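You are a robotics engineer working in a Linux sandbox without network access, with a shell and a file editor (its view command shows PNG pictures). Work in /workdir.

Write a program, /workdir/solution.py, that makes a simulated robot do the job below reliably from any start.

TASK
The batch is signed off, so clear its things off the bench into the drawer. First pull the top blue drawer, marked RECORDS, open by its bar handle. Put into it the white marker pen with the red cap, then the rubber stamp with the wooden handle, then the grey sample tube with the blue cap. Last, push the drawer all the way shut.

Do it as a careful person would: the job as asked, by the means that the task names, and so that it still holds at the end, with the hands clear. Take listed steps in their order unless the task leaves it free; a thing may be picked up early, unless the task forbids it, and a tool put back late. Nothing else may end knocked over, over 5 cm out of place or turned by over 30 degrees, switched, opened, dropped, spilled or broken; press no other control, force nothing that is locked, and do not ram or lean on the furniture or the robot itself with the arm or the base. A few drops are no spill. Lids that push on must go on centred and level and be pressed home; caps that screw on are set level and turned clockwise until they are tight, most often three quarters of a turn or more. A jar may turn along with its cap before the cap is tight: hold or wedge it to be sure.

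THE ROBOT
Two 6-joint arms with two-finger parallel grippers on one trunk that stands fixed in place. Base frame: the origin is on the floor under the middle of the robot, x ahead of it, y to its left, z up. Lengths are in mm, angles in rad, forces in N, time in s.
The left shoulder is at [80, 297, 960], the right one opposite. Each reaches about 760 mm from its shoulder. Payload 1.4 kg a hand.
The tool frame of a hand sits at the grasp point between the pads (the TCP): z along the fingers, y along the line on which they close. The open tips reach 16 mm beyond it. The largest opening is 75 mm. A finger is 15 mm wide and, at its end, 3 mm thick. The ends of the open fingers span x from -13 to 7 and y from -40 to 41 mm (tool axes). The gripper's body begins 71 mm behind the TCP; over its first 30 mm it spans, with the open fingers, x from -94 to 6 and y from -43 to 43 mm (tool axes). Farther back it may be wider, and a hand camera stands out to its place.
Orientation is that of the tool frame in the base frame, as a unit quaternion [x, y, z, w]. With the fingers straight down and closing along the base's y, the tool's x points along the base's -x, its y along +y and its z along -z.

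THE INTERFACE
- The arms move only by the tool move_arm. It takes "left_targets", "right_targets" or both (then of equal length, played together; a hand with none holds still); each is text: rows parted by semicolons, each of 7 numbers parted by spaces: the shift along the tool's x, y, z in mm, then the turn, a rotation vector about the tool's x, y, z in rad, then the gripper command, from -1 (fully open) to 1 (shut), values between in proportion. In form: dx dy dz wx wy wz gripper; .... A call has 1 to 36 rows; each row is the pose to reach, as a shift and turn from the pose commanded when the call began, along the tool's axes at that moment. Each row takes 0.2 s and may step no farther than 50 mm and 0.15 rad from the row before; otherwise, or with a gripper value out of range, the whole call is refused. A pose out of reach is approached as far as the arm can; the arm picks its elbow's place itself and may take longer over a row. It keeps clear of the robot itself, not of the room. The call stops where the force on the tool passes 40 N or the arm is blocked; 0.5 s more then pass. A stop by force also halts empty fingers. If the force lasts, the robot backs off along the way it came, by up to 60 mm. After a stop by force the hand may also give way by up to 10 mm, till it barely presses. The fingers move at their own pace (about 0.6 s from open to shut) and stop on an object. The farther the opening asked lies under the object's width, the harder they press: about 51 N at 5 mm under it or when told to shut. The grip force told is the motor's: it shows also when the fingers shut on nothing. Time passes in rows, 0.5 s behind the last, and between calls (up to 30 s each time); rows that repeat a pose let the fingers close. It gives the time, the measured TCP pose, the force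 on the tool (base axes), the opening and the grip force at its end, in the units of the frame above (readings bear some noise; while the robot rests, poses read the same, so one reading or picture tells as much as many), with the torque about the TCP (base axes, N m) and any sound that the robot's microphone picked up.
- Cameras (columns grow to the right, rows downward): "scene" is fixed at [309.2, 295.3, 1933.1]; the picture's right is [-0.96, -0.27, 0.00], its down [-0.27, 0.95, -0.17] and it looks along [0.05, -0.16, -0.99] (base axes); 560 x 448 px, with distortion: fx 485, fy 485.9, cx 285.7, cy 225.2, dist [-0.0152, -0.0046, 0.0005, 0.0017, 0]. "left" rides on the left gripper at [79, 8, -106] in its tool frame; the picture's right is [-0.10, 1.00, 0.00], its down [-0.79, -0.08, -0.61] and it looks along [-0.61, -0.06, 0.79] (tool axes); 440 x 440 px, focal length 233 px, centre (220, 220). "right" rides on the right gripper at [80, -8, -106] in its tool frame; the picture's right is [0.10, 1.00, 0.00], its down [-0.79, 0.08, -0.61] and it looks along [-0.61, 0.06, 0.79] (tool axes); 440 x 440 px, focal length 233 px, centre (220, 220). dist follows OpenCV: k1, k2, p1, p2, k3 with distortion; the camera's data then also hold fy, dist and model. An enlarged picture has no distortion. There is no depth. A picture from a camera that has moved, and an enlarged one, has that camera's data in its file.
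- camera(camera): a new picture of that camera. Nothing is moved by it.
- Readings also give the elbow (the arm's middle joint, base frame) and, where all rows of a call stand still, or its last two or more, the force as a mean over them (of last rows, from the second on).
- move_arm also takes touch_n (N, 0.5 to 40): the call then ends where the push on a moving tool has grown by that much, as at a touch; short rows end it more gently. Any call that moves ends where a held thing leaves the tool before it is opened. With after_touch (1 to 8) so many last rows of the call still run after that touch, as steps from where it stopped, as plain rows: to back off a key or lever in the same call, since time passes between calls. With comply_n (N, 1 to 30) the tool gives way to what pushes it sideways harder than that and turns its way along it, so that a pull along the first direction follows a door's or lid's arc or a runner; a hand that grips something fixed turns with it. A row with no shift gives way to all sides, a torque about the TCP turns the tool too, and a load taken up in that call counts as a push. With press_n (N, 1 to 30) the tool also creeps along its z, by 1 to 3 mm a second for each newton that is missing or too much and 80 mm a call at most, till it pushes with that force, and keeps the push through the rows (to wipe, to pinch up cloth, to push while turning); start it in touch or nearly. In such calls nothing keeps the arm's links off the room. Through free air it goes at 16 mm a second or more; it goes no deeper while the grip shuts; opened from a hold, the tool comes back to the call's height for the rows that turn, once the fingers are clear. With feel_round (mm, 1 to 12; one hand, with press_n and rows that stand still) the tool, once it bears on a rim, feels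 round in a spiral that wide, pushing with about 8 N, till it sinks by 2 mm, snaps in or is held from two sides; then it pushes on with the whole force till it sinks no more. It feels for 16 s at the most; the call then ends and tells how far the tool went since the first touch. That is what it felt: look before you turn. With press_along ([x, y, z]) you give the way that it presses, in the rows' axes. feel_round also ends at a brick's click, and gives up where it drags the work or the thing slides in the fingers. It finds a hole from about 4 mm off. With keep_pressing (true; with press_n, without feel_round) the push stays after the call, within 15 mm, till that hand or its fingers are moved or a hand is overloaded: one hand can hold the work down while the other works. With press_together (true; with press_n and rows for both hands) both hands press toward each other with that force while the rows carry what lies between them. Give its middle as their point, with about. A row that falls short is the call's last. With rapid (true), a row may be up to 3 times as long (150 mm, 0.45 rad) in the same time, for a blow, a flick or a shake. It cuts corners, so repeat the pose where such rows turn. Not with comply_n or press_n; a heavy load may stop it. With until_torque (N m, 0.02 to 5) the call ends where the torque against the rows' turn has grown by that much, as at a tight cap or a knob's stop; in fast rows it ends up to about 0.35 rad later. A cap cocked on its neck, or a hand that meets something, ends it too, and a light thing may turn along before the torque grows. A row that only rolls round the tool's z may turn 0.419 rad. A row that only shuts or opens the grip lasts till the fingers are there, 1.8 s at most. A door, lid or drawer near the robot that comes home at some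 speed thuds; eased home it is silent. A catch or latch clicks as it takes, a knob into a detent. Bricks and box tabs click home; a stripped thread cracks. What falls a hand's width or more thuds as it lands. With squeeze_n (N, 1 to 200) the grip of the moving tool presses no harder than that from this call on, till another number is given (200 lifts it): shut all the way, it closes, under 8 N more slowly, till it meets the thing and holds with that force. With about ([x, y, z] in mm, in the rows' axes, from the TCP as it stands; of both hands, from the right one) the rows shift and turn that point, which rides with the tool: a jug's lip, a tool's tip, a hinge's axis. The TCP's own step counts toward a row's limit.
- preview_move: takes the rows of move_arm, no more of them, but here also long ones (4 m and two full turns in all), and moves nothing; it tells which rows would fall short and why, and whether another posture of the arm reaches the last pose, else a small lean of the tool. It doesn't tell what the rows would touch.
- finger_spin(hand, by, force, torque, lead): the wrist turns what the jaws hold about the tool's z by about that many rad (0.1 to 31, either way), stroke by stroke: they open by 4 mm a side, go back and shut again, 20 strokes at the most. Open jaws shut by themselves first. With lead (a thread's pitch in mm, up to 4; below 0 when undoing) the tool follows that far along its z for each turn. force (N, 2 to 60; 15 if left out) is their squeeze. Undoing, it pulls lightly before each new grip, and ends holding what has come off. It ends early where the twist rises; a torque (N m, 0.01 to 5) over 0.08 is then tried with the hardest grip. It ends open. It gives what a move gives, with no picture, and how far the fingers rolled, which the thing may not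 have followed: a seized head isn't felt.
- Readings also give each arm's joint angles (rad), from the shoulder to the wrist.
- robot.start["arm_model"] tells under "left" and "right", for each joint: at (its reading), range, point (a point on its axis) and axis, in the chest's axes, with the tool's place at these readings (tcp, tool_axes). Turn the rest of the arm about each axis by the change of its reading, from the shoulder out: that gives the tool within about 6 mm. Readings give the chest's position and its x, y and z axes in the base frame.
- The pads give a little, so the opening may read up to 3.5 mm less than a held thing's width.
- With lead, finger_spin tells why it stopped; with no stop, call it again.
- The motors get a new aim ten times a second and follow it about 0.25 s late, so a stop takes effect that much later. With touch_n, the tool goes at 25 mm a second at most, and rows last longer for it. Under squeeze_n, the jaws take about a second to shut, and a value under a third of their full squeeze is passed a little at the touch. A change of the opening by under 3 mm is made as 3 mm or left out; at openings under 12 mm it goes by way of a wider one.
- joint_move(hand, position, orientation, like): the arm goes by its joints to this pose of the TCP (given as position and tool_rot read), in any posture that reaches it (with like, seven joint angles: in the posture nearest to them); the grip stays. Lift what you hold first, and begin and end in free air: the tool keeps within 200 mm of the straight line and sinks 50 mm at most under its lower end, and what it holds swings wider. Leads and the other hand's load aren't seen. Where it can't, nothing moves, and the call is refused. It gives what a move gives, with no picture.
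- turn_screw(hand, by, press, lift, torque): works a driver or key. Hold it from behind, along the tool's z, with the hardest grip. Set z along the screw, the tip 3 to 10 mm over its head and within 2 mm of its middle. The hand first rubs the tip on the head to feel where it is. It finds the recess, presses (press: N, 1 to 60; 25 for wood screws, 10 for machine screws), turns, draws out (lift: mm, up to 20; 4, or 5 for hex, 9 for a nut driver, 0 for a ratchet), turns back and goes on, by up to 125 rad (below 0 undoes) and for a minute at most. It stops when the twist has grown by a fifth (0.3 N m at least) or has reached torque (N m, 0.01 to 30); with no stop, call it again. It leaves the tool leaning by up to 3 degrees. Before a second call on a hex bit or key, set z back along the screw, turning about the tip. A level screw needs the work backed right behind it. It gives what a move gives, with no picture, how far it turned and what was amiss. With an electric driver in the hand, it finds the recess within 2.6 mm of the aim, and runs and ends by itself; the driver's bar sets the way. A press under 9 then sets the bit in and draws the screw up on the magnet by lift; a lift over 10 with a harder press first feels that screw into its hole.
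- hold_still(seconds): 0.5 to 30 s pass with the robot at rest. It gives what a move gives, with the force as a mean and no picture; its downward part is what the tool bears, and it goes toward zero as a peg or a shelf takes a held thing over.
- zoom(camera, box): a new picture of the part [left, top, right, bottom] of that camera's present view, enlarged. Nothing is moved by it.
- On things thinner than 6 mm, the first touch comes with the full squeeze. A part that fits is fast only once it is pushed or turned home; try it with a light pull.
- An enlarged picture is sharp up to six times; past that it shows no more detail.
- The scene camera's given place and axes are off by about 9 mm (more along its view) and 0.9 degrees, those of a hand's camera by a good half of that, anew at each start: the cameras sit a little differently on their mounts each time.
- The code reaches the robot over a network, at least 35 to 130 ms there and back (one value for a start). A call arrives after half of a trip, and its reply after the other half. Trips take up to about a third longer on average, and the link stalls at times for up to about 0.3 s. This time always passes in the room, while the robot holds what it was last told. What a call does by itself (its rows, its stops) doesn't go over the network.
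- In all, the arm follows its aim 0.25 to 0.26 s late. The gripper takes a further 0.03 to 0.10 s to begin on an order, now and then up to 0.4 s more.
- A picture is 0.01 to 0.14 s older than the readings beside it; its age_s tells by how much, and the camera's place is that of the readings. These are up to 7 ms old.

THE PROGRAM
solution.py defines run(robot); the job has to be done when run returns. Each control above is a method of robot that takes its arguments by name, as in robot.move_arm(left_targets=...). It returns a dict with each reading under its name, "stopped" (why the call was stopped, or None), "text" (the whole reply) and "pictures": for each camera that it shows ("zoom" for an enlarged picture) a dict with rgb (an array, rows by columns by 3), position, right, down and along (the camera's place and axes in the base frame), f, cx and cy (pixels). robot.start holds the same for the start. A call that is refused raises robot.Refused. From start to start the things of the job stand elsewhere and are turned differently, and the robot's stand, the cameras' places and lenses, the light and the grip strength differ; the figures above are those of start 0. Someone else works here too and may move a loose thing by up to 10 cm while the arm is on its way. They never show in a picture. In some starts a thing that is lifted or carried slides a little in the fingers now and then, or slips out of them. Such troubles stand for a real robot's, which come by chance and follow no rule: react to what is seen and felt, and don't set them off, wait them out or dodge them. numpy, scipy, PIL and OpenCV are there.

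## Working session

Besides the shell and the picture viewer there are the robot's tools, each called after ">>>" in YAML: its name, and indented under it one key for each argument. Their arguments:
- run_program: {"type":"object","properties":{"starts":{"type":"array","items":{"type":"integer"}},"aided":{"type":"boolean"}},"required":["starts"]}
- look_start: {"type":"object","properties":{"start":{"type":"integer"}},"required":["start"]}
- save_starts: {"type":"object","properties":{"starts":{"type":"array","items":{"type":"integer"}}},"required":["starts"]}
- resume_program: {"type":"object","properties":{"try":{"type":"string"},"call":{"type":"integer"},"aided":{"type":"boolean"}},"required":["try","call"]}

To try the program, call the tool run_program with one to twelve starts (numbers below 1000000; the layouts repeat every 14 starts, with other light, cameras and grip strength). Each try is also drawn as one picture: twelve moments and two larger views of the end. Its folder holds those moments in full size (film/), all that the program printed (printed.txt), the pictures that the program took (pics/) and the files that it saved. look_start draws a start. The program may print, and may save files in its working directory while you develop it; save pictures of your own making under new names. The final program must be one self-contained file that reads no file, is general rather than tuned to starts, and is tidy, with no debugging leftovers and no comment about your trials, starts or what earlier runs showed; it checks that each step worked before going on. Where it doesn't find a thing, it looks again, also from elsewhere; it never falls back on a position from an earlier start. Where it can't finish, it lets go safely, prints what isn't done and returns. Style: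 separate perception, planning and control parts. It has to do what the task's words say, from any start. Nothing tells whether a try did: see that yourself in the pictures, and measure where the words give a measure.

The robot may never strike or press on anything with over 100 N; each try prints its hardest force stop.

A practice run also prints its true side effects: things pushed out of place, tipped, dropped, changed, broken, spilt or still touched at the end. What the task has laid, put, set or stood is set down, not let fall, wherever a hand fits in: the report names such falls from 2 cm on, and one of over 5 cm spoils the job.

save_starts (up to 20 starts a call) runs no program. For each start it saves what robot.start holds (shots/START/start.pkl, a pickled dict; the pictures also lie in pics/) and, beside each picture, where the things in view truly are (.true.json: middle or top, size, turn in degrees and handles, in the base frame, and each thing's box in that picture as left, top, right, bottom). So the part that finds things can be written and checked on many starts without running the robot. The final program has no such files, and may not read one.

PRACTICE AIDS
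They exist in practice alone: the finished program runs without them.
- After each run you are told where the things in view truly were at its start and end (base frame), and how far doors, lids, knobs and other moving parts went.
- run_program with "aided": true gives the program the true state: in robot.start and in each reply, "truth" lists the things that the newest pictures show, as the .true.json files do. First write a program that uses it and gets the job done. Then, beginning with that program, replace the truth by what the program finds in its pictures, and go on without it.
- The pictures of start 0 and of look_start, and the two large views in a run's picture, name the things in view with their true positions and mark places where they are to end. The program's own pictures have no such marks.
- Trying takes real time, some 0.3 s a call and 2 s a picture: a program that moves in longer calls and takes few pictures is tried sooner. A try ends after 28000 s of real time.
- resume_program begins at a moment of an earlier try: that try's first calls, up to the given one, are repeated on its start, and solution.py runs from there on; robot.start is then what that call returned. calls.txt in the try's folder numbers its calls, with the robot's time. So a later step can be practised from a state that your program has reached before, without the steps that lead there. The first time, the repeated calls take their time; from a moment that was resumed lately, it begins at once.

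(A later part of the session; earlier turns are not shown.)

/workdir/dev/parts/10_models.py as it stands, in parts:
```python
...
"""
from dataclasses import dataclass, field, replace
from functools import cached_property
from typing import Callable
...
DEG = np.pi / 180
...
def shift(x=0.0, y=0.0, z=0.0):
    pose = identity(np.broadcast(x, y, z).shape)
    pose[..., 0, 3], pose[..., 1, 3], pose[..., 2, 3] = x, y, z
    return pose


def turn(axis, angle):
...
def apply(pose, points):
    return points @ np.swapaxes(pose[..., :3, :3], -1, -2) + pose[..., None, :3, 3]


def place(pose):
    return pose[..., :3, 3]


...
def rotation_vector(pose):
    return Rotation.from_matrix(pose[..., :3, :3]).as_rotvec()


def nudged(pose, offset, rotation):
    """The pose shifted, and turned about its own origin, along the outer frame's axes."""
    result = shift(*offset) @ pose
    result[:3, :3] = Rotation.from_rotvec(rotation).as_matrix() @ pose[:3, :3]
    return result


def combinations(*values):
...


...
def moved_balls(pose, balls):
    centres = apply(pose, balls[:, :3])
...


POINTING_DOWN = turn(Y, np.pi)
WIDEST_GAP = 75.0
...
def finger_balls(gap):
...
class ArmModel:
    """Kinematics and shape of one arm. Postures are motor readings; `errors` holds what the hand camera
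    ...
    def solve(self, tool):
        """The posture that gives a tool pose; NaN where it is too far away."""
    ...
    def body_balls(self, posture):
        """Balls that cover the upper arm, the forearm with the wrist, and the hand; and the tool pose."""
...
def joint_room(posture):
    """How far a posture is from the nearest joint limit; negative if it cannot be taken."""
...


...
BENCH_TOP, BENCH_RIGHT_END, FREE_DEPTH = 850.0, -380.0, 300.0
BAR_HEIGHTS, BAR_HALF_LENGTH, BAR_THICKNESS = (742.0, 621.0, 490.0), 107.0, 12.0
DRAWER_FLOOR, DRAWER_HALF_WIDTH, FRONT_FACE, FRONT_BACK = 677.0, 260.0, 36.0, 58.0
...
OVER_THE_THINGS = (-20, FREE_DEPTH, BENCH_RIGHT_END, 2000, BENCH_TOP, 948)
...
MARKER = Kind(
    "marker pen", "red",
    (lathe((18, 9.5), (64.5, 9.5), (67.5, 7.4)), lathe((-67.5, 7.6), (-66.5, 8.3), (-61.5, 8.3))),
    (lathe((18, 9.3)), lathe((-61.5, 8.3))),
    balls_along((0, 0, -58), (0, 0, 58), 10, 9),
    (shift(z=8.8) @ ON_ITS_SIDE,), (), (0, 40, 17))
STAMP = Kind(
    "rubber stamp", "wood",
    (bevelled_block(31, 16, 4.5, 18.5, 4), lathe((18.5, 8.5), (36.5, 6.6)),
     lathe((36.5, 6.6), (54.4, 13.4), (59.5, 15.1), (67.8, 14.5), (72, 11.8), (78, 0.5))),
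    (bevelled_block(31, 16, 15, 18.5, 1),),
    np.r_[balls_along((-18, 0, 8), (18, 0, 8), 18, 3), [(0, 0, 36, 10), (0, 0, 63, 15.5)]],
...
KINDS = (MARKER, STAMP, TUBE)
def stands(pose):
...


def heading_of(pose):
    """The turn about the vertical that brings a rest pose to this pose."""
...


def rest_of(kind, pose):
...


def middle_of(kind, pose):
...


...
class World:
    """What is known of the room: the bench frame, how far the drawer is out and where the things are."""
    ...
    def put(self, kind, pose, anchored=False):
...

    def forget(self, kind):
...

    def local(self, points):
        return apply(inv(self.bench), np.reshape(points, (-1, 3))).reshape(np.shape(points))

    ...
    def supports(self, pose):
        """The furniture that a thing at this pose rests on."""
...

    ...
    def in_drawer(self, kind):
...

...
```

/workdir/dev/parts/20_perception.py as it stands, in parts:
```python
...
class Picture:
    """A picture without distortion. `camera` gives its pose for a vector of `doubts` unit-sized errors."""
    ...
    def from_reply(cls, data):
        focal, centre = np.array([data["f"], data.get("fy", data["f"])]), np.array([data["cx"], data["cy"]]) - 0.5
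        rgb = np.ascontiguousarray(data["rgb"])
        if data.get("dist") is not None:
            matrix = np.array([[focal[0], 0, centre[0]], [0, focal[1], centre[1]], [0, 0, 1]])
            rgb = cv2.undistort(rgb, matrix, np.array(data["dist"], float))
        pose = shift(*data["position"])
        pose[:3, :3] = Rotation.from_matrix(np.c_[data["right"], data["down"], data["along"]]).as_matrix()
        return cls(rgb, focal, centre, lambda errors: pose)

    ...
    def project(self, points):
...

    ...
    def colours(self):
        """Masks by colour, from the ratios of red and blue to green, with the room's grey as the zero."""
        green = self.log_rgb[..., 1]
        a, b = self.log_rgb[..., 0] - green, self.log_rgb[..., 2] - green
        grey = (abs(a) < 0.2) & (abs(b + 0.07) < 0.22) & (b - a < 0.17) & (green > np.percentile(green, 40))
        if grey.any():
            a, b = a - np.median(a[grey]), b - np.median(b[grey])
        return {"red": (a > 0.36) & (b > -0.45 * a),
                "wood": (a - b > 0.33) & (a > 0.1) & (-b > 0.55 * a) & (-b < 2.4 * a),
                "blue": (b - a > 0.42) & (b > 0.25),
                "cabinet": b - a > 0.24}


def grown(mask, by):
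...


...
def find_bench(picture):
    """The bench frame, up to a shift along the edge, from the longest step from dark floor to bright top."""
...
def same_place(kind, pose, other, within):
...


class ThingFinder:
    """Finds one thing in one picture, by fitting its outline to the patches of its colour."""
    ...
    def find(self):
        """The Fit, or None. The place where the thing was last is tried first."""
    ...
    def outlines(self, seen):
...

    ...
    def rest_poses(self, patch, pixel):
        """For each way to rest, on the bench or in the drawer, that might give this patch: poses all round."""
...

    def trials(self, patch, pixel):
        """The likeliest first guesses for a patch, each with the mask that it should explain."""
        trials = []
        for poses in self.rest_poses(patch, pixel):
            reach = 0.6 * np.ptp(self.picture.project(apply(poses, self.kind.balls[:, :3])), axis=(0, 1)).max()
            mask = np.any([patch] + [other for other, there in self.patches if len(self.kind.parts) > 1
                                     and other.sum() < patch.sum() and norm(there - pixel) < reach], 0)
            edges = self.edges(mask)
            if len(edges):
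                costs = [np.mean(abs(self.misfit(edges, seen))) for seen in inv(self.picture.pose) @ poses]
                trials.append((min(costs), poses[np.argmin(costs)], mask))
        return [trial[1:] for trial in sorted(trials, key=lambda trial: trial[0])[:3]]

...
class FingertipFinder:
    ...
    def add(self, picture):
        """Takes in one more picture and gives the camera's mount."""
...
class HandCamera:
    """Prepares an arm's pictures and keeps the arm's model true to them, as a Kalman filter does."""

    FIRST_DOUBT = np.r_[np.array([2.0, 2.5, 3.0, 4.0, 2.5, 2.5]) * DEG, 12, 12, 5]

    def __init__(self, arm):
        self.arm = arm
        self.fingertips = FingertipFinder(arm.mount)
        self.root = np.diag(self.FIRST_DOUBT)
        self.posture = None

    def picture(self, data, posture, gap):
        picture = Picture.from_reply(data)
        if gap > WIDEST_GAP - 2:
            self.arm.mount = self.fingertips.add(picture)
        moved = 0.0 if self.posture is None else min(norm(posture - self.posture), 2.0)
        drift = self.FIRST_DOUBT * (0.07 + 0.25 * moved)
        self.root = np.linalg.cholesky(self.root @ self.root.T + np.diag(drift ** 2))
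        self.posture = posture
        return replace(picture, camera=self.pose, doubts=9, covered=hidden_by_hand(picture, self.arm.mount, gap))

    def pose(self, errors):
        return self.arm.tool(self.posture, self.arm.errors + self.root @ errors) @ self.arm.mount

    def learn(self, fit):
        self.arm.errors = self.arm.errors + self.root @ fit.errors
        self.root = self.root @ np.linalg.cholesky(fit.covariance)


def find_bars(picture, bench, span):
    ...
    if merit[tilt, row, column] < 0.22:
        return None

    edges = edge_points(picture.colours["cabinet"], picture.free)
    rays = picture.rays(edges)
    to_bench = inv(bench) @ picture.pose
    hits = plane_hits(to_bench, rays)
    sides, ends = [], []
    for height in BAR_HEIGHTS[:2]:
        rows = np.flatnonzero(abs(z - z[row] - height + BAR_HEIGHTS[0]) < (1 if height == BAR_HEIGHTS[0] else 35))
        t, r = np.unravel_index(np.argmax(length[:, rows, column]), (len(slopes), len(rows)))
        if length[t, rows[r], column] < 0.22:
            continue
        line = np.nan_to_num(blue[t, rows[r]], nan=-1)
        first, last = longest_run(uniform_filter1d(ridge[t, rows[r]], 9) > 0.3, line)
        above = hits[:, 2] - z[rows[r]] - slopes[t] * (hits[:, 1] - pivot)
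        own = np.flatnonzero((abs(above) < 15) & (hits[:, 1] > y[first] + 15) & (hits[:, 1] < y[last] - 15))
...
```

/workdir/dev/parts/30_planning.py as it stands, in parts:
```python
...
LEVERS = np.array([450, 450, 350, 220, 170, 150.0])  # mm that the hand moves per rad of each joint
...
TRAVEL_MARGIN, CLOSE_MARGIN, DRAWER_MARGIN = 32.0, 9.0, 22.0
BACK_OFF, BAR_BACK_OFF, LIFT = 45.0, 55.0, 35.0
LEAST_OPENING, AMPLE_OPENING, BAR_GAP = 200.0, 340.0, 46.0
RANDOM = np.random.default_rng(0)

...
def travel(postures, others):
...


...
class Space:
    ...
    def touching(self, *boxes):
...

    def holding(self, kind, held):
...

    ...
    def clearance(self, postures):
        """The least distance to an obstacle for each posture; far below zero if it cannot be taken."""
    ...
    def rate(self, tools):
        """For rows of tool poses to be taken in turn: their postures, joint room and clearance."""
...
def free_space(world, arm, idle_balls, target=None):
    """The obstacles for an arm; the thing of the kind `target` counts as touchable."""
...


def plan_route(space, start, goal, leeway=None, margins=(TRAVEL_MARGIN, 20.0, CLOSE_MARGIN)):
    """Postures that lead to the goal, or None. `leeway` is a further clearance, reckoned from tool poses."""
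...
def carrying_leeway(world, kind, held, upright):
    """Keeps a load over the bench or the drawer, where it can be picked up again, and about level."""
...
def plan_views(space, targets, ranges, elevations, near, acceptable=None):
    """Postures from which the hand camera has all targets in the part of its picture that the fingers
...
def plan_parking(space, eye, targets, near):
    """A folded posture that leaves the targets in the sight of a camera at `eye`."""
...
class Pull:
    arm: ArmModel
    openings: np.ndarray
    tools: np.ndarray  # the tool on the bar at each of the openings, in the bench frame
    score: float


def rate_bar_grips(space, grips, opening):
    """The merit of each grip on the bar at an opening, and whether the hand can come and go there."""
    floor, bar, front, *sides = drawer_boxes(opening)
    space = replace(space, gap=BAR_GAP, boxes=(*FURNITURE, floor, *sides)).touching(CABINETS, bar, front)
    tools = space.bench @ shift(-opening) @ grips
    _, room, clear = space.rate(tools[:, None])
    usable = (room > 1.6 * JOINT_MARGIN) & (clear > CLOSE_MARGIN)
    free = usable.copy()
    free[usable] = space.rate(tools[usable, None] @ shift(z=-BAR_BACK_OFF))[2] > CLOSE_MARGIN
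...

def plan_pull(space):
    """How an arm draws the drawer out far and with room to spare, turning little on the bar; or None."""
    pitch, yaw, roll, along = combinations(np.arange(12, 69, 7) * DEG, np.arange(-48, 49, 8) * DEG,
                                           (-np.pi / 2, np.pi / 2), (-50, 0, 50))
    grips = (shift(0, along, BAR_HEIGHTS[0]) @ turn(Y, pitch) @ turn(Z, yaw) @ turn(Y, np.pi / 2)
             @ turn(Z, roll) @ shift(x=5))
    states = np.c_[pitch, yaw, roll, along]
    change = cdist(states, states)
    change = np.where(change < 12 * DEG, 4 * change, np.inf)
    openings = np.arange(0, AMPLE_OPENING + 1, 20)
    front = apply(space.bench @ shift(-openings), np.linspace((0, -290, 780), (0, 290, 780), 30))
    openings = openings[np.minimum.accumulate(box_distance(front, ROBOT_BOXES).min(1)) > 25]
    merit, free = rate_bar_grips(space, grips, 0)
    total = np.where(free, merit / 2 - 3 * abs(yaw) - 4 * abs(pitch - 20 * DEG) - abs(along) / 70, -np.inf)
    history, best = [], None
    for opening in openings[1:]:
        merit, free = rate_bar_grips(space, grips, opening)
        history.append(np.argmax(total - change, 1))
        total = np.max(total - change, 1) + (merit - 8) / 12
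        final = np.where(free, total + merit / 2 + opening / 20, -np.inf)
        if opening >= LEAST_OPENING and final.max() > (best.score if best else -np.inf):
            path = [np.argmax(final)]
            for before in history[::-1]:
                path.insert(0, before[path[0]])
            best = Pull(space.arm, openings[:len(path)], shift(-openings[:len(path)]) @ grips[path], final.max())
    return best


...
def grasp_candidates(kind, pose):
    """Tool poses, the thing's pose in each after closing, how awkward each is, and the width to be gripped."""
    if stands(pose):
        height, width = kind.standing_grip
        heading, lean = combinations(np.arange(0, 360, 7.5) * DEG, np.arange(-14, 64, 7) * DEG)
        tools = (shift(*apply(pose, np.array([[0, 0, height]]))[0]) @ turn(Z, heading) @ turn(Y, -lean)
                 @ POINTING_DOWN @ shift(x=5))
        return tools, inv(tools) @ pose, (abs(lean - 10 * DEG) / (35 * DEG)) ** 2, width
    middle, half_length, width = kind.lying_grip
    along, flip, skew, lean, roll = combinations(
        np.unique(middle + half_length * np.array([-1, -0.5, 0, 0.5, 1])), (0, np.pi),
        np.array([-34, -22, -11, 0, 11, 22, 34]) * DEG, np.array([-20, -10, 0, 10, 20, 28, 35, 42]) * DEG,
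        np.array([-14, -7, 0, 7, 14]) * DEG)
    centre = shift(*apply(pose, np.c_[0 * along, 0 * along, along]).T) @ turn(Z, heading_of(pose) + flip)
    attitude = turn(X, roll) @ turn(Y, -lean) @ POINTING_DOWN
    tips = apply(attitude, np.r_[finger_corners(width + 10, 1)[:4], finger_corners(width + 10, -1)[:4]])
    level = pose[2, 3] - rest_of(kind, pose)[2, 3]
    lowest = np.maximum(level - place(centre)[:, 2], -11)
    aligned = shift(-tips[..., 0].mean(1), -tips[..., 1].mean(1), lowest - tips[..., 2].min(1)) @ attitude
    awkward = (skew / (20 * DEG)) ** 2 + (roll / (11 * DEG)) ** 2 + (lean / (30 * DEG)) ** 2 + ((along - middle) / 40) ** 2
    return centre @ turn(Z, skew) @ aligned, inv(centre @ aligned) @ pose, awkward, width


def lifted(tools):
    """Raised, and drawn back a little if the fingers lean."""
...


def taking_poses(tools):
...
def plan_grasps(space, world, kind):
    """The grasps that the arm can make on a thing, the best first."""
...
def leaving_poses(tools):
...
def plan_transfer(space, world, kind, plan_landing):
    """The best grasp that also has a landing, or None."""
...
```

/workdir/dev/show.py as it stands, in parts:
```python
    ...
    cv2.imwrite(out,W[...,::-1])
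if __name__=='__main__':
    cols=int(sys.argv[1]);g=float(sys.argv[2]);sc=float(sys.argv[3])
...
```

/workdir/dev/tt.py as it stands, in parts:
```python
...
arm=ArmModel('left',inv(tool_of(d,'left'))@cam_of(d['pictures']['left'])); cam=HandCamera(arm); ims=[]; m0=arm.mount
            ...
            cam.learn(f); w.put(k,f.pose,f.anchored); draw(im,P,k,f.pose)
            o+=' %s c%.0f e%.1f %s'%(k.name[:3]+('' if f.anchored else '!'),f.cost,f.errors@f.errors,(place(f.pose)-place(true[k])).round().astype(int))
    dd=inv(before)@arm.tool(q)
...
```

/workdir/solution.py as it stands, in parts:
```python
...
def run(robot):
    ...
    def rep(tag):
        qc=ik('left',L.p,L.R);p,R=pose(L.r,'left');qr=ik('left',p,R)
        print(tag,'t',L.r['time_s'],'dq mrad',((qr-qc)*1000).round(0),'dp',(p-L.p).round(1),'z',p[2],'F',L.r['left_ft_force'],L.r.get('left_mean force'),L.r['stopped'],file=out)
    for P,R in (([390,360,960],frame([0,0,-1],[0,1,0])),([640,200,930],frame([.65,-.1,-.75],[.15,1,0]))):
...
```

View /workdir/v/t.png

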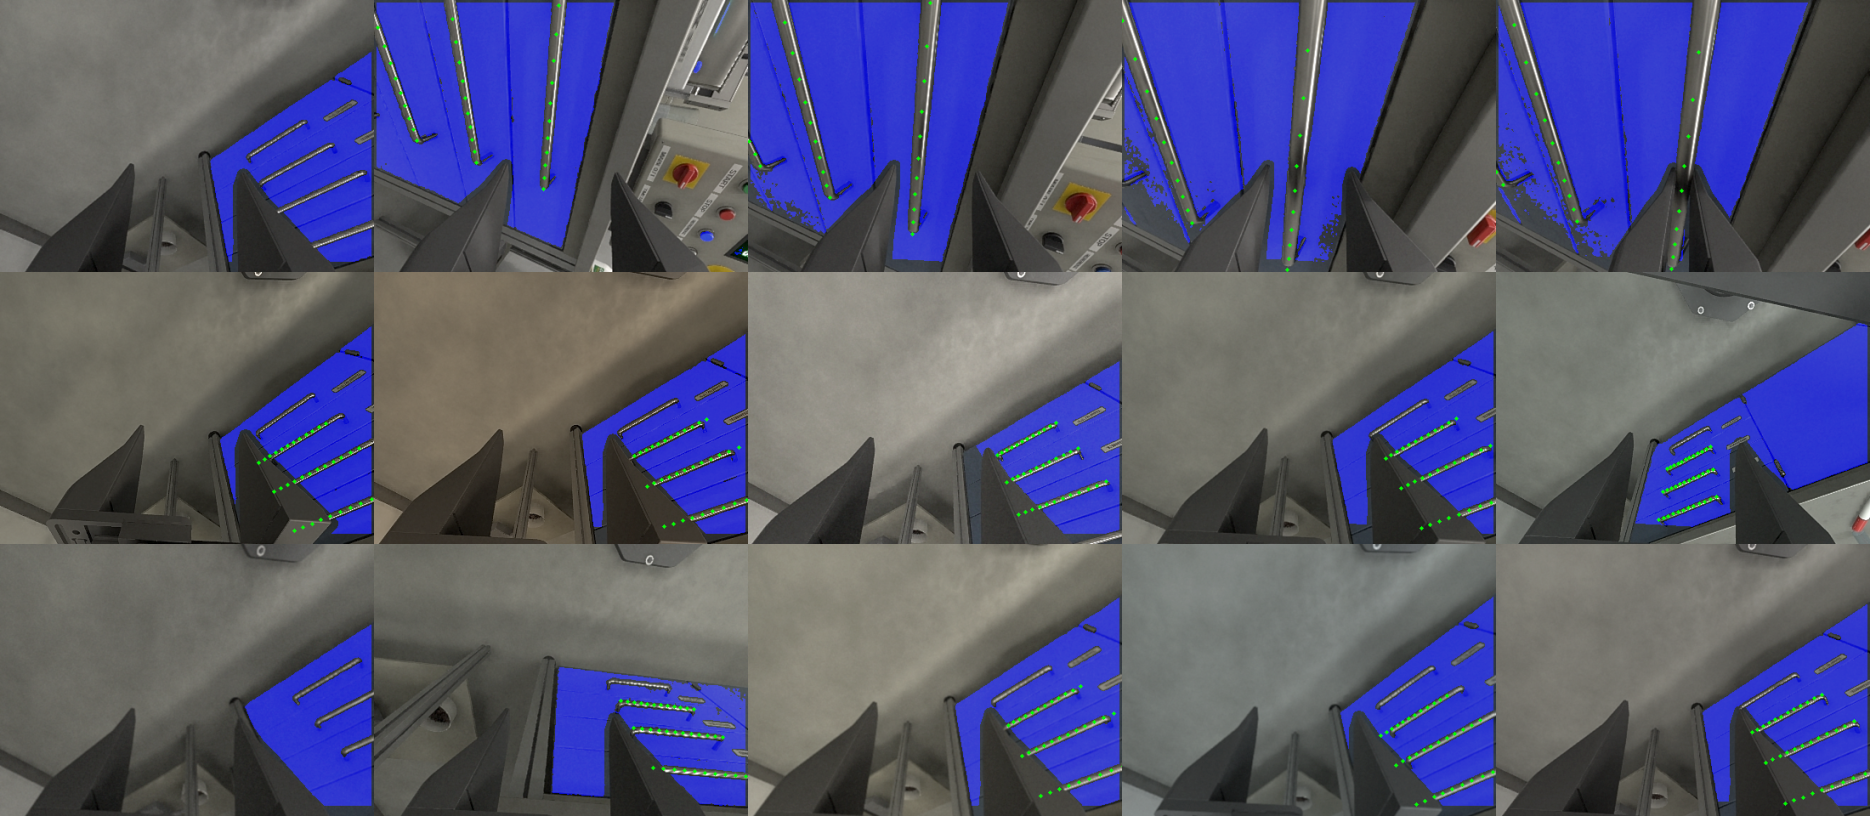

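```bash
cd /workdir; cat > dev/parts/40_control.py <<'EOF'
# ======================================================================================
# Control: one arm with its gripper and camera
# ======================================================================================

PLAY = np.array([4, 12, 12, 10, 6, 3]) / 1000  # how far each joint trails its command
BRISK, STEADY, SLOW = 36.0, 20.0, 7.0          # mm a row
ROW_TURN, CALL_TURN, CALL_ROWS = 0.115, 1.4, 36
TOUCH_LAG = 11.0
NO_ERRORS = np.zeros(9)


class Hand:
    """Drives one arm by postures. The command leads each joint by its play, so that the joint arrives."""

    def __init__(self, robot, side):
        self.robot, self.side = robot, side
        self.reading = robot.start
        self.arm = ArmModel(side, np.eye(4))
        self.arm.mount = inv(self.tool) @ Picture.from_reply(robot.start["pictures"][side]).pose
        self.camera = HandCamera(self.arm)
        self.goal = self.command = self.posture
        self.grip = -1.0

    @property
    def posture(self):
        return np.array(self.reading[self.side + "_joint angles"])[[0, 1, 3, 4, 5, 6]]

    @property
    def tool(self):
        return self.arm.tool(self.posture)

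    @property
    def gap(self):
        return self.reading[self.side + "_finger_gap"]

    def balls(self):
        *body, tool = self.arm.body_balls(self.posture)
        return np.concatenate(body + [moved_balls(tool, finger_balls(self.gap))])

    def picture(self):
        self.reading = self.robot.camera(camera=self.side)
        return self.camera.picture(self.reading["pictures"][self.side], self.posture, self.gap)

    def steps(self, start, end, pace):
        """Postures from start (left out) to end that are no more than one row apart."""
        tools = self.arm.tool(np.linspace(start, end, 13), NO_ERRORS)
        moves = inv(tools[:-1]) @ tools[1:]
        rows = max(norm(place(moves), axis=1).max() / pace, norm(rotation_vector(moves), axis=1).max() / ROW_TURN)
        return list(np.linspace(start, end, int(12 * rows) + 2)[1:])

    def send(self, commands, **options):
        """Plays commanded postures. False if the robot stopped short; the command is then where the arm is."""
        commands = [step for a, b in zip([self.command] + commands, commands) for step in self.steps(a, b, 48)]
        while commands:
            moves = inv(self.arm.tool(self.command, NO_ERRORS)) @ self.arm.tool(np.array(commands[:CALL_ROWS]), NO_ERRORS)
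            rows = np.c_[place(moves), rotation_vector(moves), np.full(len(moves), self.grip)]
            rows = rows[np.maximum.accumulate(norm(rows[:, 3:6], axis=1)) < CALL_TURN]
            text = ";".join(" ".join(f"{value:.5f}" for value in row) for row in rows)
            self.reading = self.robot.move_arm(**{self.side + "_targets": text}, **options)
            if self.reading["stopped"] or any("out of reach" in key for key in self.reading):
                self.goal = self.command = self.posture
                return False
            self.command, commands = commands[len(rows) - 1], commands[len(rows):]
        return True

    def follow(self, postures, pace, pause=True):
        """Moves through postures, with a pause at each so that no corner is cut."""
        lead, commands = self.command - self.goal, []
        for posture in postures:
            for step in self.steps(self.goal, posture, pace):
                lead = np.clip(lead + 4 * (step - self.goal), -PLAY, PLAY)
                commands.append(step + lead)
                self.goal = step
            commands += commands[-1:] * pause
        return self.send(commands)

    def glide(self, tool, pace=SLOW):
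        """Moves the tool along a straight line. False if that is out of reach or the arm was stopped."""
        start = self.arm.tool(self.goal)
        turning = rotation_vector(tool @ inv(start))
        line = [nudged(start, part * (place(tool) - place(start)), part * turning) for part in np.linspace(0, 1, 4)[1:]]
        postures = self.arm.solve(np.array(line))
        return joint_room(postures).min() > 0 and self.follow(postures, pace, pause=False)

    def settle(self, within=1.5):
        """Works off what friction has left between the goal and the readings."""
        for _ in range(4):
            error = self.goal - self.posture
            if norm(place(self.arm.tool(self.goal)) - place(self.tool)) < within and abs(error).max() < 0.015:
                break
            way = np.sign(error) * (abs(error) * LEVERS > 0.7)
            lead = np.clip(way * (self.command - self.posture), 0.8 * PLAY, 3 * PLAY + 0.01)
            if not self.send([np.where(way, self.goal + way * lead, self.command)]):
                break

    def relax(self):
        """Takes the command back to where the arm is, so that it presses no more."""
        self.goal = self.posture
        self.send([self.goal])

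    def lower_onto(self, tool, depth):
        """Goes down through a pose, by `depth` at most, till the hand lags because something bears it."""
        for below in np.arange(0, depth + TOUCH_LAG, 5):
            aim = shift(z=-below) @ tool
            if not self.glide(aim):
                return bool(self.reading["stopped"])
            if self.tool[2, 3] - aim[2, 3] > TOUCH_LAG:
                self.relax()
                return True
        return False

    def open_to(self, gap):
        self.grip = 1 - 2 * gap / WIDEST_GAP
        self.send([self.command] * 2)

    def shut(self, force):
        self.grip = 1.0
        self.send([self.command] * 3, squeeze_n=force)

    def holds(self, width):
        return self.grip == 1.0 and 0.6 * width < self.gap < width + 7


EOF
cat > dev/parts/50_job.py <<'EOF'
# ======================================================================================
# The job
# ======================================================================================

BAR_SQUEEZE, THING_SQUEEZE = 40, 25
GOOD_GRASP = 2.0


class Failure(Exception):
    pass


class Job:
    def __init__(self, robot):
        self.robot = robot
        self.world = World()
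        self.hands = [Hand(robot, "left"), Hand(robot, "right")]
        self.eye = np.array(robot.start["pictures"]["scene"]["position"])
        self.parked = set()
        self.pull = self.pull_errors = None

    # ---- Moving about

    def other(self, hand):
        return self.hands[hand is self.hands[0]]

    def space(self, hand, target=None):
        return free_space(self.world, hand.arm, self.other(hand).balls(), target)

    def high_space(self, hand):
        """The obstacles, with the whole layer in which things stand on the bench as one more."""
        space = self.space(hand)
        return replace(space, boxes=space.boxes + (OVER_THE_THINGS,))

    def go(self, hand, posture):
        """Takes the empty hand to a posture, well over the things on the bench if that can be done."""
        self.parked.discard(hand)
        for _ in range(2):
            high, route = replace(self.high_space(hand), gap=hand.gap), None
            if high.clearance(np.array([hand.goal, posture])).min() > 0:
                route = plan_route(high, hand.goal, posture, margins=(TRAVEL_MARGIN,))
            if route is None:
                route = plan_route(replace(self.space(hand), gap=hand.gap), hand.goal, posture)
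            if route is not None and hand.follow(route, BRISK if travel(hand.goal, posture) > 250 else STEADY):
                return True
        return False

    def park(self, hand):
        """Folds an arm away from the bench and the drawer, and out of the scene camera's way."""
        if hand not in self.parked:
            x, y = combinations((-250, -100, 60, 220), np.arange(-200, 701, 150))
            work = apply(self.world.bench, np.c_[x, y, np.where(x < 0, DRAWER_FLOOR, BENCH_TOP)][(x > 0) | (y < 260)])
            if self.go(hand, plan_parking(self.high_space(hand), self.eye, work, hand.posture)):
                self.parked.add(hand)

    def nearest_first(self, point):
        return sorted(self.hands, key=lambda hand: norm(hand.arm.foot - point))

    # ---- Finding the things

    def scene_picture(self):
        return Picture.from_reply(self.robot.camera(camera="scene")["pictures"]["scene"])

    def zoom_on(self, picture, pixel, half=56):
        left, top = np.clip(pixel - half, 0, np.array(picture.rgb.shape[1::-1]) - 2 * half).astype(int).tolist()
        reply = self.robot.zoom(camera="scene", box=[left, top, left + 2 * half, top + 2 * half])
        return Picture.from_reply(reply["pictures"]["zoom"])

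    def look_from_above(self, kinds):
        """Looks for things with the scene camera, enlarging each likely patch."""
        picture = self.scene_picture()
        for kind in kinds:
            for pixel in ThingFinder(picture, self.world, kind).likely_pixels()[:3]:
                fit = ThingFinder(self.zoom_on(picture, pixel), self.world, kind).find()
                if fit:
                    self.world.put(kind, fit.pose)
                    break

    def look(self, hand, target):
        """Takes in all things that the hand camera shows. True if the target is among them."""
        picture, seen = hand.picture(), False
        for kind in [k for k in KINDS[::-1] if k is not target and not self.world.in_drawer(k)] + [target]:
            fit = ThingFinder(picture, self.world, kind).find()
            seen = fit is not None
            if seen:
                hand.camera.learn(fit)
                self.world.put(kind, fit.pose, fit.anchored)
        return seen

    def look_over(self, hand, points, target, near, tries=2):
        """Goes where the hand camera has the points in view and looks for the target."""
        for _ in range(tries):
            views = plan_views(self.high_space(hand), points, (200, 380), (0.45, 1.65), near)
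            if any(self.go(hand, view) for view in views) and self.look(hand, target):
                return True
            near = near + RANDOM.normal(0, 0.5, 6)
        return False

    def search(self, kind):
        """Looks for a thing whose place isn't known: from above, with the arms aside, then by hand."""
        self.look_from_above([kind])
        if kind not in self.world.things:
            for hand in self.hands:
                self.park(hand)
            self.look_from_above([kind])
        spots = [(-self.world.opening / 2 + 25, y, DRAWER_FLOOR) for y in (150, 0, -150)]
        spots += [(x, y, BENCH_TOP) for y in (350, 550, 150, 750, -50, -250) for x in (70, 220) if y > 0 or x < 100]
        for spot in apply(self.world.bench, np.array(spots)):
            if kind in self.world.things:
                return
            hand = self.nearest_first(spot)[0]
            self.park(self.other(hand))
            self.look_over(hand, spot[None], kind, hand.posture, tries=1)
        if kind not in self.world.things:
            raise Failure(f"the {kind.name} is nowhere to be seen")

    def survey(self):
        for _ in range(3):
            self.world.bench = find_bench(self.scene_picture())
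            if self.world.bench is not None:
                return self.look_from_above(KINDS)
        raise Failure("the bench's edge cannot be made out")

    # ---- The drawer

    def find_drawer(self):
        """Looks along the front of the bench for the bars, first to the right of the things."""
        world = self.world
        beside = [world.local(place(pose))[1] - 400 for pose in world.things.values()]
        for along in np.mean(beside or [0]) + np.array([0, -170, 170, 0, -340, 340, -510, 510, -680, 680]):
            frame = world.bench @ shift(0, along)
            front = apply(frame, np.array([(0, -150, 742), (0, 150, 742), (0, 0, 610), (0, 0, 830)]))
            for hand in self.nearest_first(front.mean(0)):
                views = plan_views(self.space(hand), front, (330, 520), (0.3, 1.2), hand.posture,
                                   lambda eyes: world.local(eyes)[:, 0] < -0.9 * (eyes[:, 2] - BAR_HEIGHTS[0]))
                if any(self.go(hand, view) for view in views):
                    fit = find_bars(hand.picture(), frame, 300)
                    if fit:
                        hand.camera.learn(fit)
                        world.bench, world.drawer_found = fit.pose, True
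                        return
                    break
        raise Failure("the drawer's bar cannot be found")

    def sight_bar(self, hand):
        fit = find_bars(hand.picture(), self.world.bench, 30)
        if fit:
            hand.camera.learn(fit)
        return fit is not None

    def plan_pull(self, hands):
        pulls = [plan_pull(free_space(self.world, hand.arm, np.zeros((0, 4)))) for hand in hands]
        self.pull = max(filter(None, pulls), key=lambda pull: pull.score, default=None)
        if self.pull is None:
            raise Failure("no arm can draw the drawer out")
        return self.puller()

    def puller(self):
        return next(hand for hand in self.hands if hand.arm is self.pull.arm)

    def measured_opening(self, hand):
        return -self.world.local(place(hand.tool @ inv(BAR_IN_HAND)))[0]

    def come_to_bar(self, hand, opening, distances):
        """Goes in line with the bar, at the first of the distances that has room."""
        postures, _, clear = replace(self.space(hand), gap=hand.gap).rate(
            (self.world.bench @ self.pull.tool_at(opening) @ shift(z=-np.array(distances)))[:, None])
        return any(self.go(hand, posture) for posture in postures[clear > 0, 0])

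    def grip_bar(self, hand, opening):
        """Grips the bar from just in front of it; if that fails, the hand ends there again."""
        tool = self.world.bench @ self.pull.tool_at(opening)
        hand.open_to(BAR_GAP)
        hand.glide(tool @ shift(z=-BAR_BACK_OFF / 2))
        hand.settle()
        if opening == 0:
            self.sight_bar(hand)
        hand.glide(tool)
        hand.settle(3)
        hand.shut(BAR_SQUEEZE)
        if hand.holds(BAR_THICKNESS):
            return True
        self.leave_bar(hand)
        return False

    def leave_bar(self, hand):
        hand.relax()
        hand.open_to(BAR_GAP)
        hand.glide(hand.tool @ shift(z=-BAR_BACK_OFF))

    def regain_bar(self, hand):
        """Grips the bar of the drawer that stands open, trying farther in if it isn't where it was left."""
        hand.arm.errors = self.pull_errors
        for opening in np.maximum(self.world.opening - np.array([0, 15, -15, 30, 45, 60]), 0):
            if self.come_to_bar(hand, opening, [BAR_BACK_OFF, BAR_BACK_OFF - 10]) and self.grip_bar(hand, opening):
                return
        raise Failure("the drawer's bar cannot be gripped")

    def slide_drawer(self, hand, to, pace):
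        """Moves the gripped bar to an opening in short stages. False if the bar is lost or the arm is stopped."""
        start = self.measured_opening(hand)
        for stage in np.array_split(np.linspace(start, to, int(abs(to - start) / 15) + 2)[1:], abs(to - start) // 90 + 1):
            postures = hand.arm.solve(self.world.bench @ np.array([self.pull.tool_at(opening) for opening in stage]))
            moved = joint_room(postures).min() > 0 and hand.follow(postures, pace, pause=False)
            if not hand.holds(BAR_THICKNESS):
                return False
            self.world.opening = max(self.measured_opening(hand), 0.0)
            if not moved:
                return False
        return True

    def open_drawer(self):
        hand = self.plan_pull(self.hands)
        self.park(self.other(hand))
        for _ in range(4):
            hand.open_to(WIDEST_GAP)
            if self.come_to_bar(hand, 0, [150, 125, 100, 75]) and self.sight_bar(hand):
                self.plan_pull([hand])
                if self.come_to_bar(hand, 0, [70, BAR_BACK_OFF]) and self.sight_bar(hand) and self.grip_bar(hand, 0):
                    break
            else:
                self.find_drawer()
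        else:
            raise Failure("the drawer's bar cannot be gripped")
        self.pull_errors = hand.arm.errors
        self.shut_reading = self.measured_opening(hand)
        for attempt in range(3):
            if attempt:
                self.regain_bar(hand)
            self.slide_drawer(hand, self.pull.openings[-1], STEADY)
            self.leave_bar(hand)
            if self.world.opening > self.pull.openings[-1] - 45:
                break
        hand.open_to(WIDEST_GAP)
        if self.world.opening < LEAST_OPENING - 20:
            raise Failure("the drawer does not come out")

    def shut_drawer(self):
        hand = self.puller()
        self.park(self.other(hand))
        for _ in range(3):
            self.regain_bar(hand)
            shut = self.slide_drawer(hand, 30, 2 * SLOW) and self.push_home(hand)
            self.leave_bar(hand)
            if shut:
                self.world.opening = 0.0
                hand.open_to(WIDEST_GAP)
                return self.park(hand)
        raise Failure("the drawer does not go all the way in")

    def push_home(self, hand):
        """Eases the drawer in till it stands still under a growing push. True if that is where it was shut."""
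        for beyond in (10, 18, 26, 34):
            before = self.measured_opening(hand)
            pushed = hand.glide(self.world.bench @ self.pull.tool_at(self.shut_reading - beyond), SLOW / 2)
            if not pushed or before - self.measured_opening(hand) < 2.5 and before < self.shut_reading + 8:
                break
        return hand.holds(BAR_THICKNESS) and self.measured_opening(hand) < self.shut_reading + 8

    # ---- The things

    def choose_move(self, hand, kind):
        """The next grasp on the way to having a thing in the drawer, and how to land what is grasped.
        A thing that can only be taken awkwardly goes by way of the bench, and one in the way is set aside."""
        world = self.world
        direct = plan_transfer(self.space(hand, kind), world, kind, plan_landing_in_drawer)
        if direct and direct.score > GOOD_GRASP:
            return direct, plan_landing_in_drawer
        best = direct or plan_transfer(self.space(hand, kind), world, kind, plan_landing_on_bench)
        for neighbour in [k for k in world.things if k is not kind and not world.in_drawer(k)]:
            cleared = world.without(neighbour)
            freed = plan_grasps(free_space(cleared, hand.arm, self.other(hand).balls(), kind), cleared, kind)
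            if freed and (best is None or freed[0].score > best.score + 2.5):
                aside = plan_transfer(self.space(hand, neighbour), world, neighbour, plan_landing_on_bench)
                if aside and (best is None or aside.score > GOOD_GRASP):
                    return aside, plan_landing_on_bench
        return best, plan_landing_in_drawer if direct else plan_landing_on_bench

    def line_up(self, hand, grasp):
        """Brings the open fingers just short of the grasp. True if the thing then still is where it was."""
        kind, pose = grasp.kind, self.world.things[grasp.kind]
        if not self.go(hand, hand.arm.solve(pose @ grasp.hold @ shift(z=-BACK_OFF))):
            return False
        if not (self.look(hand, kind) and same_place(kind, self.world.things[kind], pose, 15)):
            return False
        tool = self.world.things[kind] @ grasp.hold
        space = replace(self.space(hand, kind), gap=grasp.gap).touching(*self.world.supports(pose))
        if space.clearance(hand.arm.solve(taking_poses(tool)[1:])).min() < 3:
            return False
        hand.open_to(grasp.gap)
        if not hand.glide(tool @ shift(z=-BACK_OFF / 2)):
            return False
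        hand.settle()
        return not self.look(hand, kind) or same_place(kind, self.world.things[kind], pose, 15)

    def take(self, hand, grasp):
        """Closes the fingers on the thing and lifts it. True if it is in the hand."""
        kind, pose = grasp.kind, self.world.things[grasp.kind]
        tool = pose @ grasp.hold
        self.world.handled.add(kind)
        if stands(pose) or kind.standing_grip:
            hand.glide(tool)
            hand.settle(2)
        else:
            hand.glide(shift(z=6) @ tool)
            hand.lower_onto(tool, 12)
        hand.shut(THING_SQUEEZE)
        if hand.holds(grasp.width):
            hand.glide(lifted(tool)) or hand.glide(shift(z=LIFT / 2) @ tool)
        return hand.holds(grasp.width)

    def set_down(self, hand, grasp, plan_landing):
        """Carries the held thing to a landing and lowers it till it rests. True if it is there."""
        kind, world = grasp.kind, self.world
        for planner in (plan_landing, plan_landing, plan_landing_on_bench):
            landing = planner(self.space(hand, kind), world, grasp)
            if landing is None:
                continue
            above, tool, _ = leaving_poses(landing[0] @ inv(grasp.held))
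            space = replace(self.space(hand, kind), gap=hand.gap, touchable_balls=np.zeros((0, 4)))
            route = plan_route(space.holding(kind, grasp.held), hand.goal, hand.arm.solve(above),
                               carrying_leeway(world, kind, grasp.held, world.things[kind]))
            landed = (route is not None and hand.follow(route, STEADY) and hand.glide(shift(z=15) @ tool)
                      and hand.lower_onto(tool, 30))
            if not hand.holds(grasp.width):
                return False
            if landed:
                world.put(kind, shift(*(place(hand.tool) - place(tool)) * (1, 1, 0)) @ landing[0])
                return True
        raise Failure(f"there is no way to set the {kind.name} down")

    def back_off(self, hand, gap):
        hand.open_to(gap)
        hand.glide(hand.arm.tool(hand.goal) @ shift(z=-BACK_OFF))
        hand.open_to(WIDEST_GAP)

    def confirm(self, hand, kind):
        """Looks at a thing where it should be. If it isn't there, its place is no longer known."""
        expected = apply(self.world.things[kind], kind.balls[:, :3])
        if not self.look_over(hand, expected, kind, hand.posture):
            self.world.forget(kind)
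        return kind in self.world.things

    def move_once(self, kind):
        """One go at moving a thing, or at making way for it."""
        for hand in self.nearest_first(place(self.world.things[kind])):
            grasps = plan_grasps(self.space(hand, kind), self.world.without(*set(KINDS) - {kind}), kind)
            if grasps:
                break
        else:
            hand = self.nearest_first(place(self.world.things[kind]))[0]
        self.park(self.other(hand))
        if not self.confirm(hand, kind) or self.world.in_drawer(kind):
            return
        for _ in range(3):
            grasp, plan_landing = self.choose_move(hand, kind)
            if grasp is None:
                return
            if self.line_up(hand, grasp):
                break
            hand.glide(hand.arm.tool(hand.goal) @ shift(z=-BACK_OFF / 2))
            hand.open_to(WIDEST_GAP)
        else:
            return
        placed = self.take(hand, grasp) and self.set_down(hand, grasp, plan_landing)
        if not placed:
            self.world.put(grasp.kind, self.world.beneath(grasp.kind, hand.tool @ grasp.held))
        self.back_off(hand, grasp.gap)
        if not (placed and self.look(hand, grasp.kind)):
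            self.confirm(hand, grasp.kind)

    def stow(self, kind):
        for _ in range(10):
            if kind not in self.world.things:
                self.search(kind)
            if self.world.in_drawer(kind):
                return
            self.look_from_above(k for k in KINDS if not self.world.in_drawer(k))
            self.move_once(kind)
        raise Failure(f"the {kind.name} cannot be brought into the drawer")

    def let_go(self):
        """Frees both hands: a held thing is first lowered till it rests."""
        for hand in self.hands:
            if hand.grip == 1.0:
                if hand.gap > BAR_THICKNESS + 2:
                    hand.lower_onto(hand.tool, 300)
                self.back_off(hand, BAR_GAP + 10)


def run(robot):
    job = Job(robot)
    steps = [("find the drawer", lambda: (job.survey(), job.find_drawer())), ("open the drawer", job.open_drawer)]
    steps += [(f"put the {kind.name} into the drawer", partial(job.stow, kind)) for kind in KINDS]
    steps += [("shut the drawer", job.shut_drawer)]
    for index, (_, step) in enumerate(steps):
        try:
            step()
        except (Failure, robot.Refused) as reason:
            job.let_go()
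            print(f"Stopped, as {reason}. Not done: " + "; ".join(name for name, _ in steps[index:]) + ".")
            return
    print("The marker pen, the rubber stamp and the sample tube are in the drawer, and it is shut.")
EOF
python3 - <<'EOF'
p='/workdir/dev/parts/10_models.py'
s=open(p).read()
s=s.replace("from functools import cached_property","from functools import cached_property, partial").replace("from dataclasses","from copy import copy\nfrom dataclasses")
s=s.replace("(742.0, 621.0, 490.0)","(742.0, 621.0)")
s=s.replace("""    def local(self, points):""","""    def without(self, *kinds):
        world = copy(self)
        world.things = {kind: pose for kind, pose in self.things.items() if kind not in kinds}
        return world

    def beneath(self, kind, pose):
        \"\"\"Where a thing comes to rest if it sinks straight down from a pose.\"\"\"
        level = BENCH_TOP if self.local(middle_of(kind, pose))[0] > -5 else DRAWER_FLOOR
        return shift(*place(pose)[:2], level) @ turn(Z, heading_of(pose)) @ rest_of(kind, pose)

    def local(self, points):""")
open(p,'w').write(s)
p='/workdir/dev/parts/20_perception.py'
s=open(p).read()
s=s.replace('"cabinet": b - a > 0.24','"cabinet": b - a > 0.21').replace("BAR_HEIGHTS[:2]","BAR_HEIGHTS")
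s=s.replace('''    def trials(self, patch, pixel):''','''    def likely_pixels(self):
        """The middles of the patches that might be the thing, the nearest to where it was first."""
        pixels = [pixel for patch, pixel in self.patches if any(True for _ in self.rest_poses(patch, pixel))]
        if self.known is None:
            return pixels
        return sorted(pixels, key=lambda pixel: norm(pixel - self.picture.project(place(self.known)[None])[0]))

    def trials(self, patch, pixel):''')
open(p,'w').write(s)
p='/workdir/dev/parts/30_planning.py'
s=open(p).read()
s=s.replace("""    score: float


def rate_bar_grips""","""    score: float

    def tool_at(self, opening):
        step = int(np.clip(np.searchsorted(self.openings, opening), 1, len(self.openings) - 1))
        before, after = shift(self.openings[step - 1:step + 1]) @ self.tools[step - 1:step + 1]
        part = np.clip((opening - self.openings[step - 1]) / (self.openings[step] - self.openings[step - 1]), 0, 1)
        offset = part * (place(after) - place(before)) - (opening, 0, 0)
        return nudged(before, offset, part * rotation_vector(after @ inv(before)))


def rate_bar_grips""")
s=s.replace("@ turn(Z, roll) @ shift(x=5))","@ turn(Z, roll) @ BAR_IN_HAND)")
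s=s.replace("RANDOM = np","BAR_IN_HAND = shift(5, 0, 1)  # the tool, seen from the middle of its grip on the bar\nRANDOM = np")
old=s[s.index("        heading, lean = combinations(np.arange(0, 360, 7.5)"):s.index("    middle, half_length, width = kind.lying_grip")]
s=s.replace(old,"""        rolls = (-30, -15, 0, 15, 30) if kind is STAMP else (0,)  # the stamp's knob is a ball
        heading, lean, roll = combinations(np.arange(0, 360, 7.5) * DEG, np.arange(-14, 78, 7) * DEG, np.array(rolls) * DEG)
        tools = (shift(*apply(pose, np.array([[0, 0, height]]))[0]) @ turn(Z, heading) @ turn(Y, -lean)
                 @ POINTING_DOWN @ turn(Z, roll) @ shift(x=4))
        return tools, inv(tools) @ pose, ((lean - 10 * DEG) / (35 * DEG)) ** 2 + abs(roll) / (15 * DEG), width
""")
s=s.replace("np.array([-34, -22, -11, 0, 11, 22, 34])","np.arange(-44, 45, 11)")
open(p,'w').write(s)
p='/workdir/dev/parts/10_models.py'
s=open(p).read()
s=s.replace("(), (0, 40, 17))","(), (0, 48, 17))")
open(p,'w').write(s)
EOF
cat > dev/debug.py <<'EOF'


# ---- DEV HOOKS
import time as _time, traceback as _tb, pickle as _pk
np.set_printoptions(precision=1, suppress=True, linewidth=170)
_LOG = []; _IMS = []; _REC = []; _J = {}
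def _log(*a): _LOG.append(' '.join(str(x) for x in a))
def _fmt(a):
    if isinstance(a, Hand): return a.side
    if isinstance(a, Kind): return a.name
    if isinstance(a, Grasp):
        t = _J['job'].world.things.get(a.kind)
        return 'G(%s s%.1f gap%.0f tilt%s)' % (a.kind.name, a.score, a.gap, t is not None and round(np.degrees(np.arccos(np.clip(-(t @ a.hold)[2, 2], -1, 1)))))
    if isinstance(a, np.ndarray): return str(place(a).round()) if a.shape == (4, 4) else 'arr'
    if isinstance(a, tuple): return '(' + ','.join(map(_fmt, a)) + ')'
    if callable(a): return getattr(a, '__name__', 'f')
    if isinstance(a, float): return '%.1f' % a
    return str(a)[:30]
_D = [0]
def _wrap(cls, name, after=None):
    f = getattr(cls, name)
    def g(self, *a, **k):
        i = len(_LOG); _LOG.append(''); _D[0] += 1; t0 = _time.process_time(); r = 'EXC'
        try:
            r = f(self, *a, **k); return r
        finally:
            _D[0] -= 1
            _LOG[i] = '%s%s(%s)->%s %s [%.1fs]' % (' ' * _D[0], name, ','.join(map(_fmt, a)), _fmt(r), after(self, *a) if after else '', _time.process_time() - t0)
    setattr(cls, name, g)
def _lag(h, *a): return 'lag%s gap%.1f t%.0f' % (place(h.tool) - place(h.arm.tool(h.goal)), h.gap, h.reading['time_s'])
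for _n in 'park look_from_above look look_over search survey find_drawer sight_bar come_to_bar grip_bar regain_bar open_drawer shut_drawer choose_move line_up take set_down confirm move_once stow let_go'.split(): _wrap(Job, _n)
_wrap(Job, 'go', lambda j, h, *a: '%s ' % place(h.tool).round() + _lag(h))
for _n in ('slide_drawer', 'push_home'): _wrap(Job, _n, lambda j, h, *a: 'opening %.1f ' % j.measured_opening(h) + _lag(h))
_wrap(Job, 'plan_pull', lambda j, *a: '%s %s %s' % (j.pull.openings[-1], j.pull.tools[0, :3, 2], j.pull.tools[-1, :3, 2]) if j.pull else '')
for _n in ('glide', 'settle', 'lower_onto', 'shut'): _wrap(Hand, _n, _lag)
_send = Hand.send
def _send2(self, *a, **k):
    r = _send(self, *a, **k)
    if not r: _log(' ' * _D[0] + 'STOP', self.reading['stopped'], [x for x in self.reading if 'reach' in x], self.reading[self.side + '_ft_force'], place(self.tool))
    snd = [l for l in self.reading['text'].split('\n') if 'sound' in l.lower() or 'heard' in l.lower()]
    if snd: _log(' ' * _D[0] + 'SOUND', snd)
    return r
Hand.send = _send2
def _show(P):
    if not _IMS or _IMS[-1][0] is not P:
        im = P.rgb.copy(); im[grown(P.free, 1) & ~P.free] = (200, 200, 0); cv2.putText(im, str(len(_IMS)), (5, 22), 0, .7, (255, 255, 0), 2); _IMS.append((P, im))
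    return _IMS[-1][1]
_find = ThingFinder.find
def _find2(self):
    f = _find(self); P = self.picture; im = _show(P)
    if f:
        seen = inv(P.camera(f.errors)) @ f.pose
        for px in self.outlines(seen): cv2.polylines(im, [(cv2.convexHull(px.astype(np.float32)) * 16).astype(np.int32)], True, (0, 255, 0), 1, cv2.LINE_AA, 4)
        _log(' ' * _D[0] + '#%d %s %s h%.0f%s c%.0f e%.1f%s' % (len(_IMS) - 1, self.kind.name, middle_of(self.kind, f.pose).round(), heading_of(f.pose) / DEG, '' if stands(f.pose) or self.kind is MARKER else ' LYING', f.cost, f.errors @ f.errors, '' if f.anchored or not P.doubts else ' NEW'))
    return f
ThingFinder.find = _find2
_bars = find_bars
def find_bars(P, bench, span):
    f = _bars(P, bench, span); im = _show(P)
    if f:
        for z in BAR_HEIGHTS:
            pts = apply(inv(P.camera(f.errors)) @ f.pose, np.linspace((0, -107, z), (0, 107, z), 12))
            for u in P.pixels(pts[pts[:, 2] > 10]): cv2.circle(im, tuple(int(v) for v in u), 2, (0, 255, 0), -1)
    _log(' ' * _D[0] + '#%d bars' % (len(_IMS) - 1), f and '%s c%.0f e%.1f' % (place(f.pose), f.cost, f.errors @ f.errors))
    return f
_learn = HandCamera.learn
def _learn2(self, fit):
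    a = self.arm.tool(self.posture); _learn(self, fit); d = inv(a) @ self.arm.tool(self.posture)
    _LOG[-1] += ' jump%s' % place(d)
HandCamera.learn = _learn2
_init = Job.__init__
def _init2(self, robot): _J['job'] = self; _init(self, robot)
Job.__init__ = _init2
_run = run
def run(robot):
    try: _run(robot)
    except Exception: _log(_tb.format_exc()); print(_tb.format_exc()[-600:])
    for h in _J['job'].hands: _log(h.side, 'errors', h.arm.errors[:6] / DEG, h.arm.errors[6:], 'mount', place(h.arm.mount) - place(h.camera.fingertips.given))
    open('log.txt', 'w').write('\n'.join(_LOG) + '\n')
    ims = [cv2.resize(im[:320] if P.doubts else im, (330, 240) if P.doubts else (240, 240), interpolation=cv2.INTER_AREA) for P, im in _IMS]
    for k in range(0, len(ims), 36):
        W = np.zeros((240 * ((len(ims[k:k + 36]) + 5) // 6), 330 * 6, 3), np.uint8)
        for i, im in enumerate(ims[k:k + 36]): W[i // 6 * 240:i // 6 * 240 + 240, i % 6 * 330:i % 6 * 330 + im.shape[1]] = im
        cv2.imwrite('views%d.png' % (k // 36), ((W[..., ::-1] / 255.) ** .8 * 255).astype(np.uint8))
EOF
cat > dev/build.sh <<'EOF'
#!/bin/bash
# dev/build.sh [final]
cd /workdir; cat dev/parts/[1-5]*.py > solution.py
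[ "$1" = final ] || cat dev/debug.py >> solution.py
python3 -c "exec(open('solution.py').read())" && wc -l solution.py
EOF
chmod +x dev/build.sh; dev/build.sh; python3 dev/tp.py 9 10 11
```

```text
1766 solution.py
L 9 things 3 ['left 260 18.8 y5 (19, 0, 1) (68, 0, 1)', 'right 260 18.8 y-5 (19, 0, -1) (68, 0, -1)'] 0.6s
    marker pen 341 tilt 36 gap 75.0 gs 6.1 land [-107. -101.  686.] ls 5.6 route 4 views 3 0.6 0.2 0.0s
    rubber stamp 36 NO DIRECT; bench: (63, array([ 55., 150., 850.])) 0.4s
    sample tube 162 tilt 42 gap 75.0 gs 7.8 land [-107.   31.  726.] ls 7.4 route 4 views 3 0.2 0.2 0.0s
L 10 things 3 ['left 340 26.4 y5 (19, 0, 1) (19, 0, 1)', None] 0.6s
    marker pen 4 tilt 24 gap 43 gs -0.2 land [-187.   -2.  686.] ls 8.1 route 4 views 3 0.3 0.2 0.0s
    rubber stamp 776 tilt 42 gap 75.0 gs 7.8 land [-112.  -68.  702.] ls 8.8 route 3 views 3 0.6 0.2 0.0s
    sample tube 252 tilt 28 gap 75.0 gs 8.3 land [-137.  163.  726.] ls 7.8 route 3 views 3 0.3 0.4 0.0s
L 11 things 3 ['left 340 26.4 y5 (19, 0, 1) (19, 0, 1)', None] 0.5s
    marker pen 52 tilt 37 gap 75.0 gs 0.3 land [-112. -101.  686.] ls 6.8 route 5 views 3 0.4 0.6 0.0s
    rubber stamp 46 tilt 56 gap 75.0 gs 3.7 land [-187. -167.  702.] ls 6.3 route 3 views 3 0.5 0.1 0.0s
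    sample tube 156 tilt 42 gap 75.0 gs 7.8 land [-162.   31.  726.] ls 9.2 route 2 views 3 0.2 0.1 0.0s
```

```bash
cd /workdir; wc -l dev/parts/* dev/debug.py
```

```text
  331 dev/parts/10_models.py
  445 dev/parts/20_perception.py
  380 dev/parts/30_planning.py
  123 dev/parts/40_control.py
  403 dev/parts/50_job.py
   84 dev/debug.py
 1766 total
```

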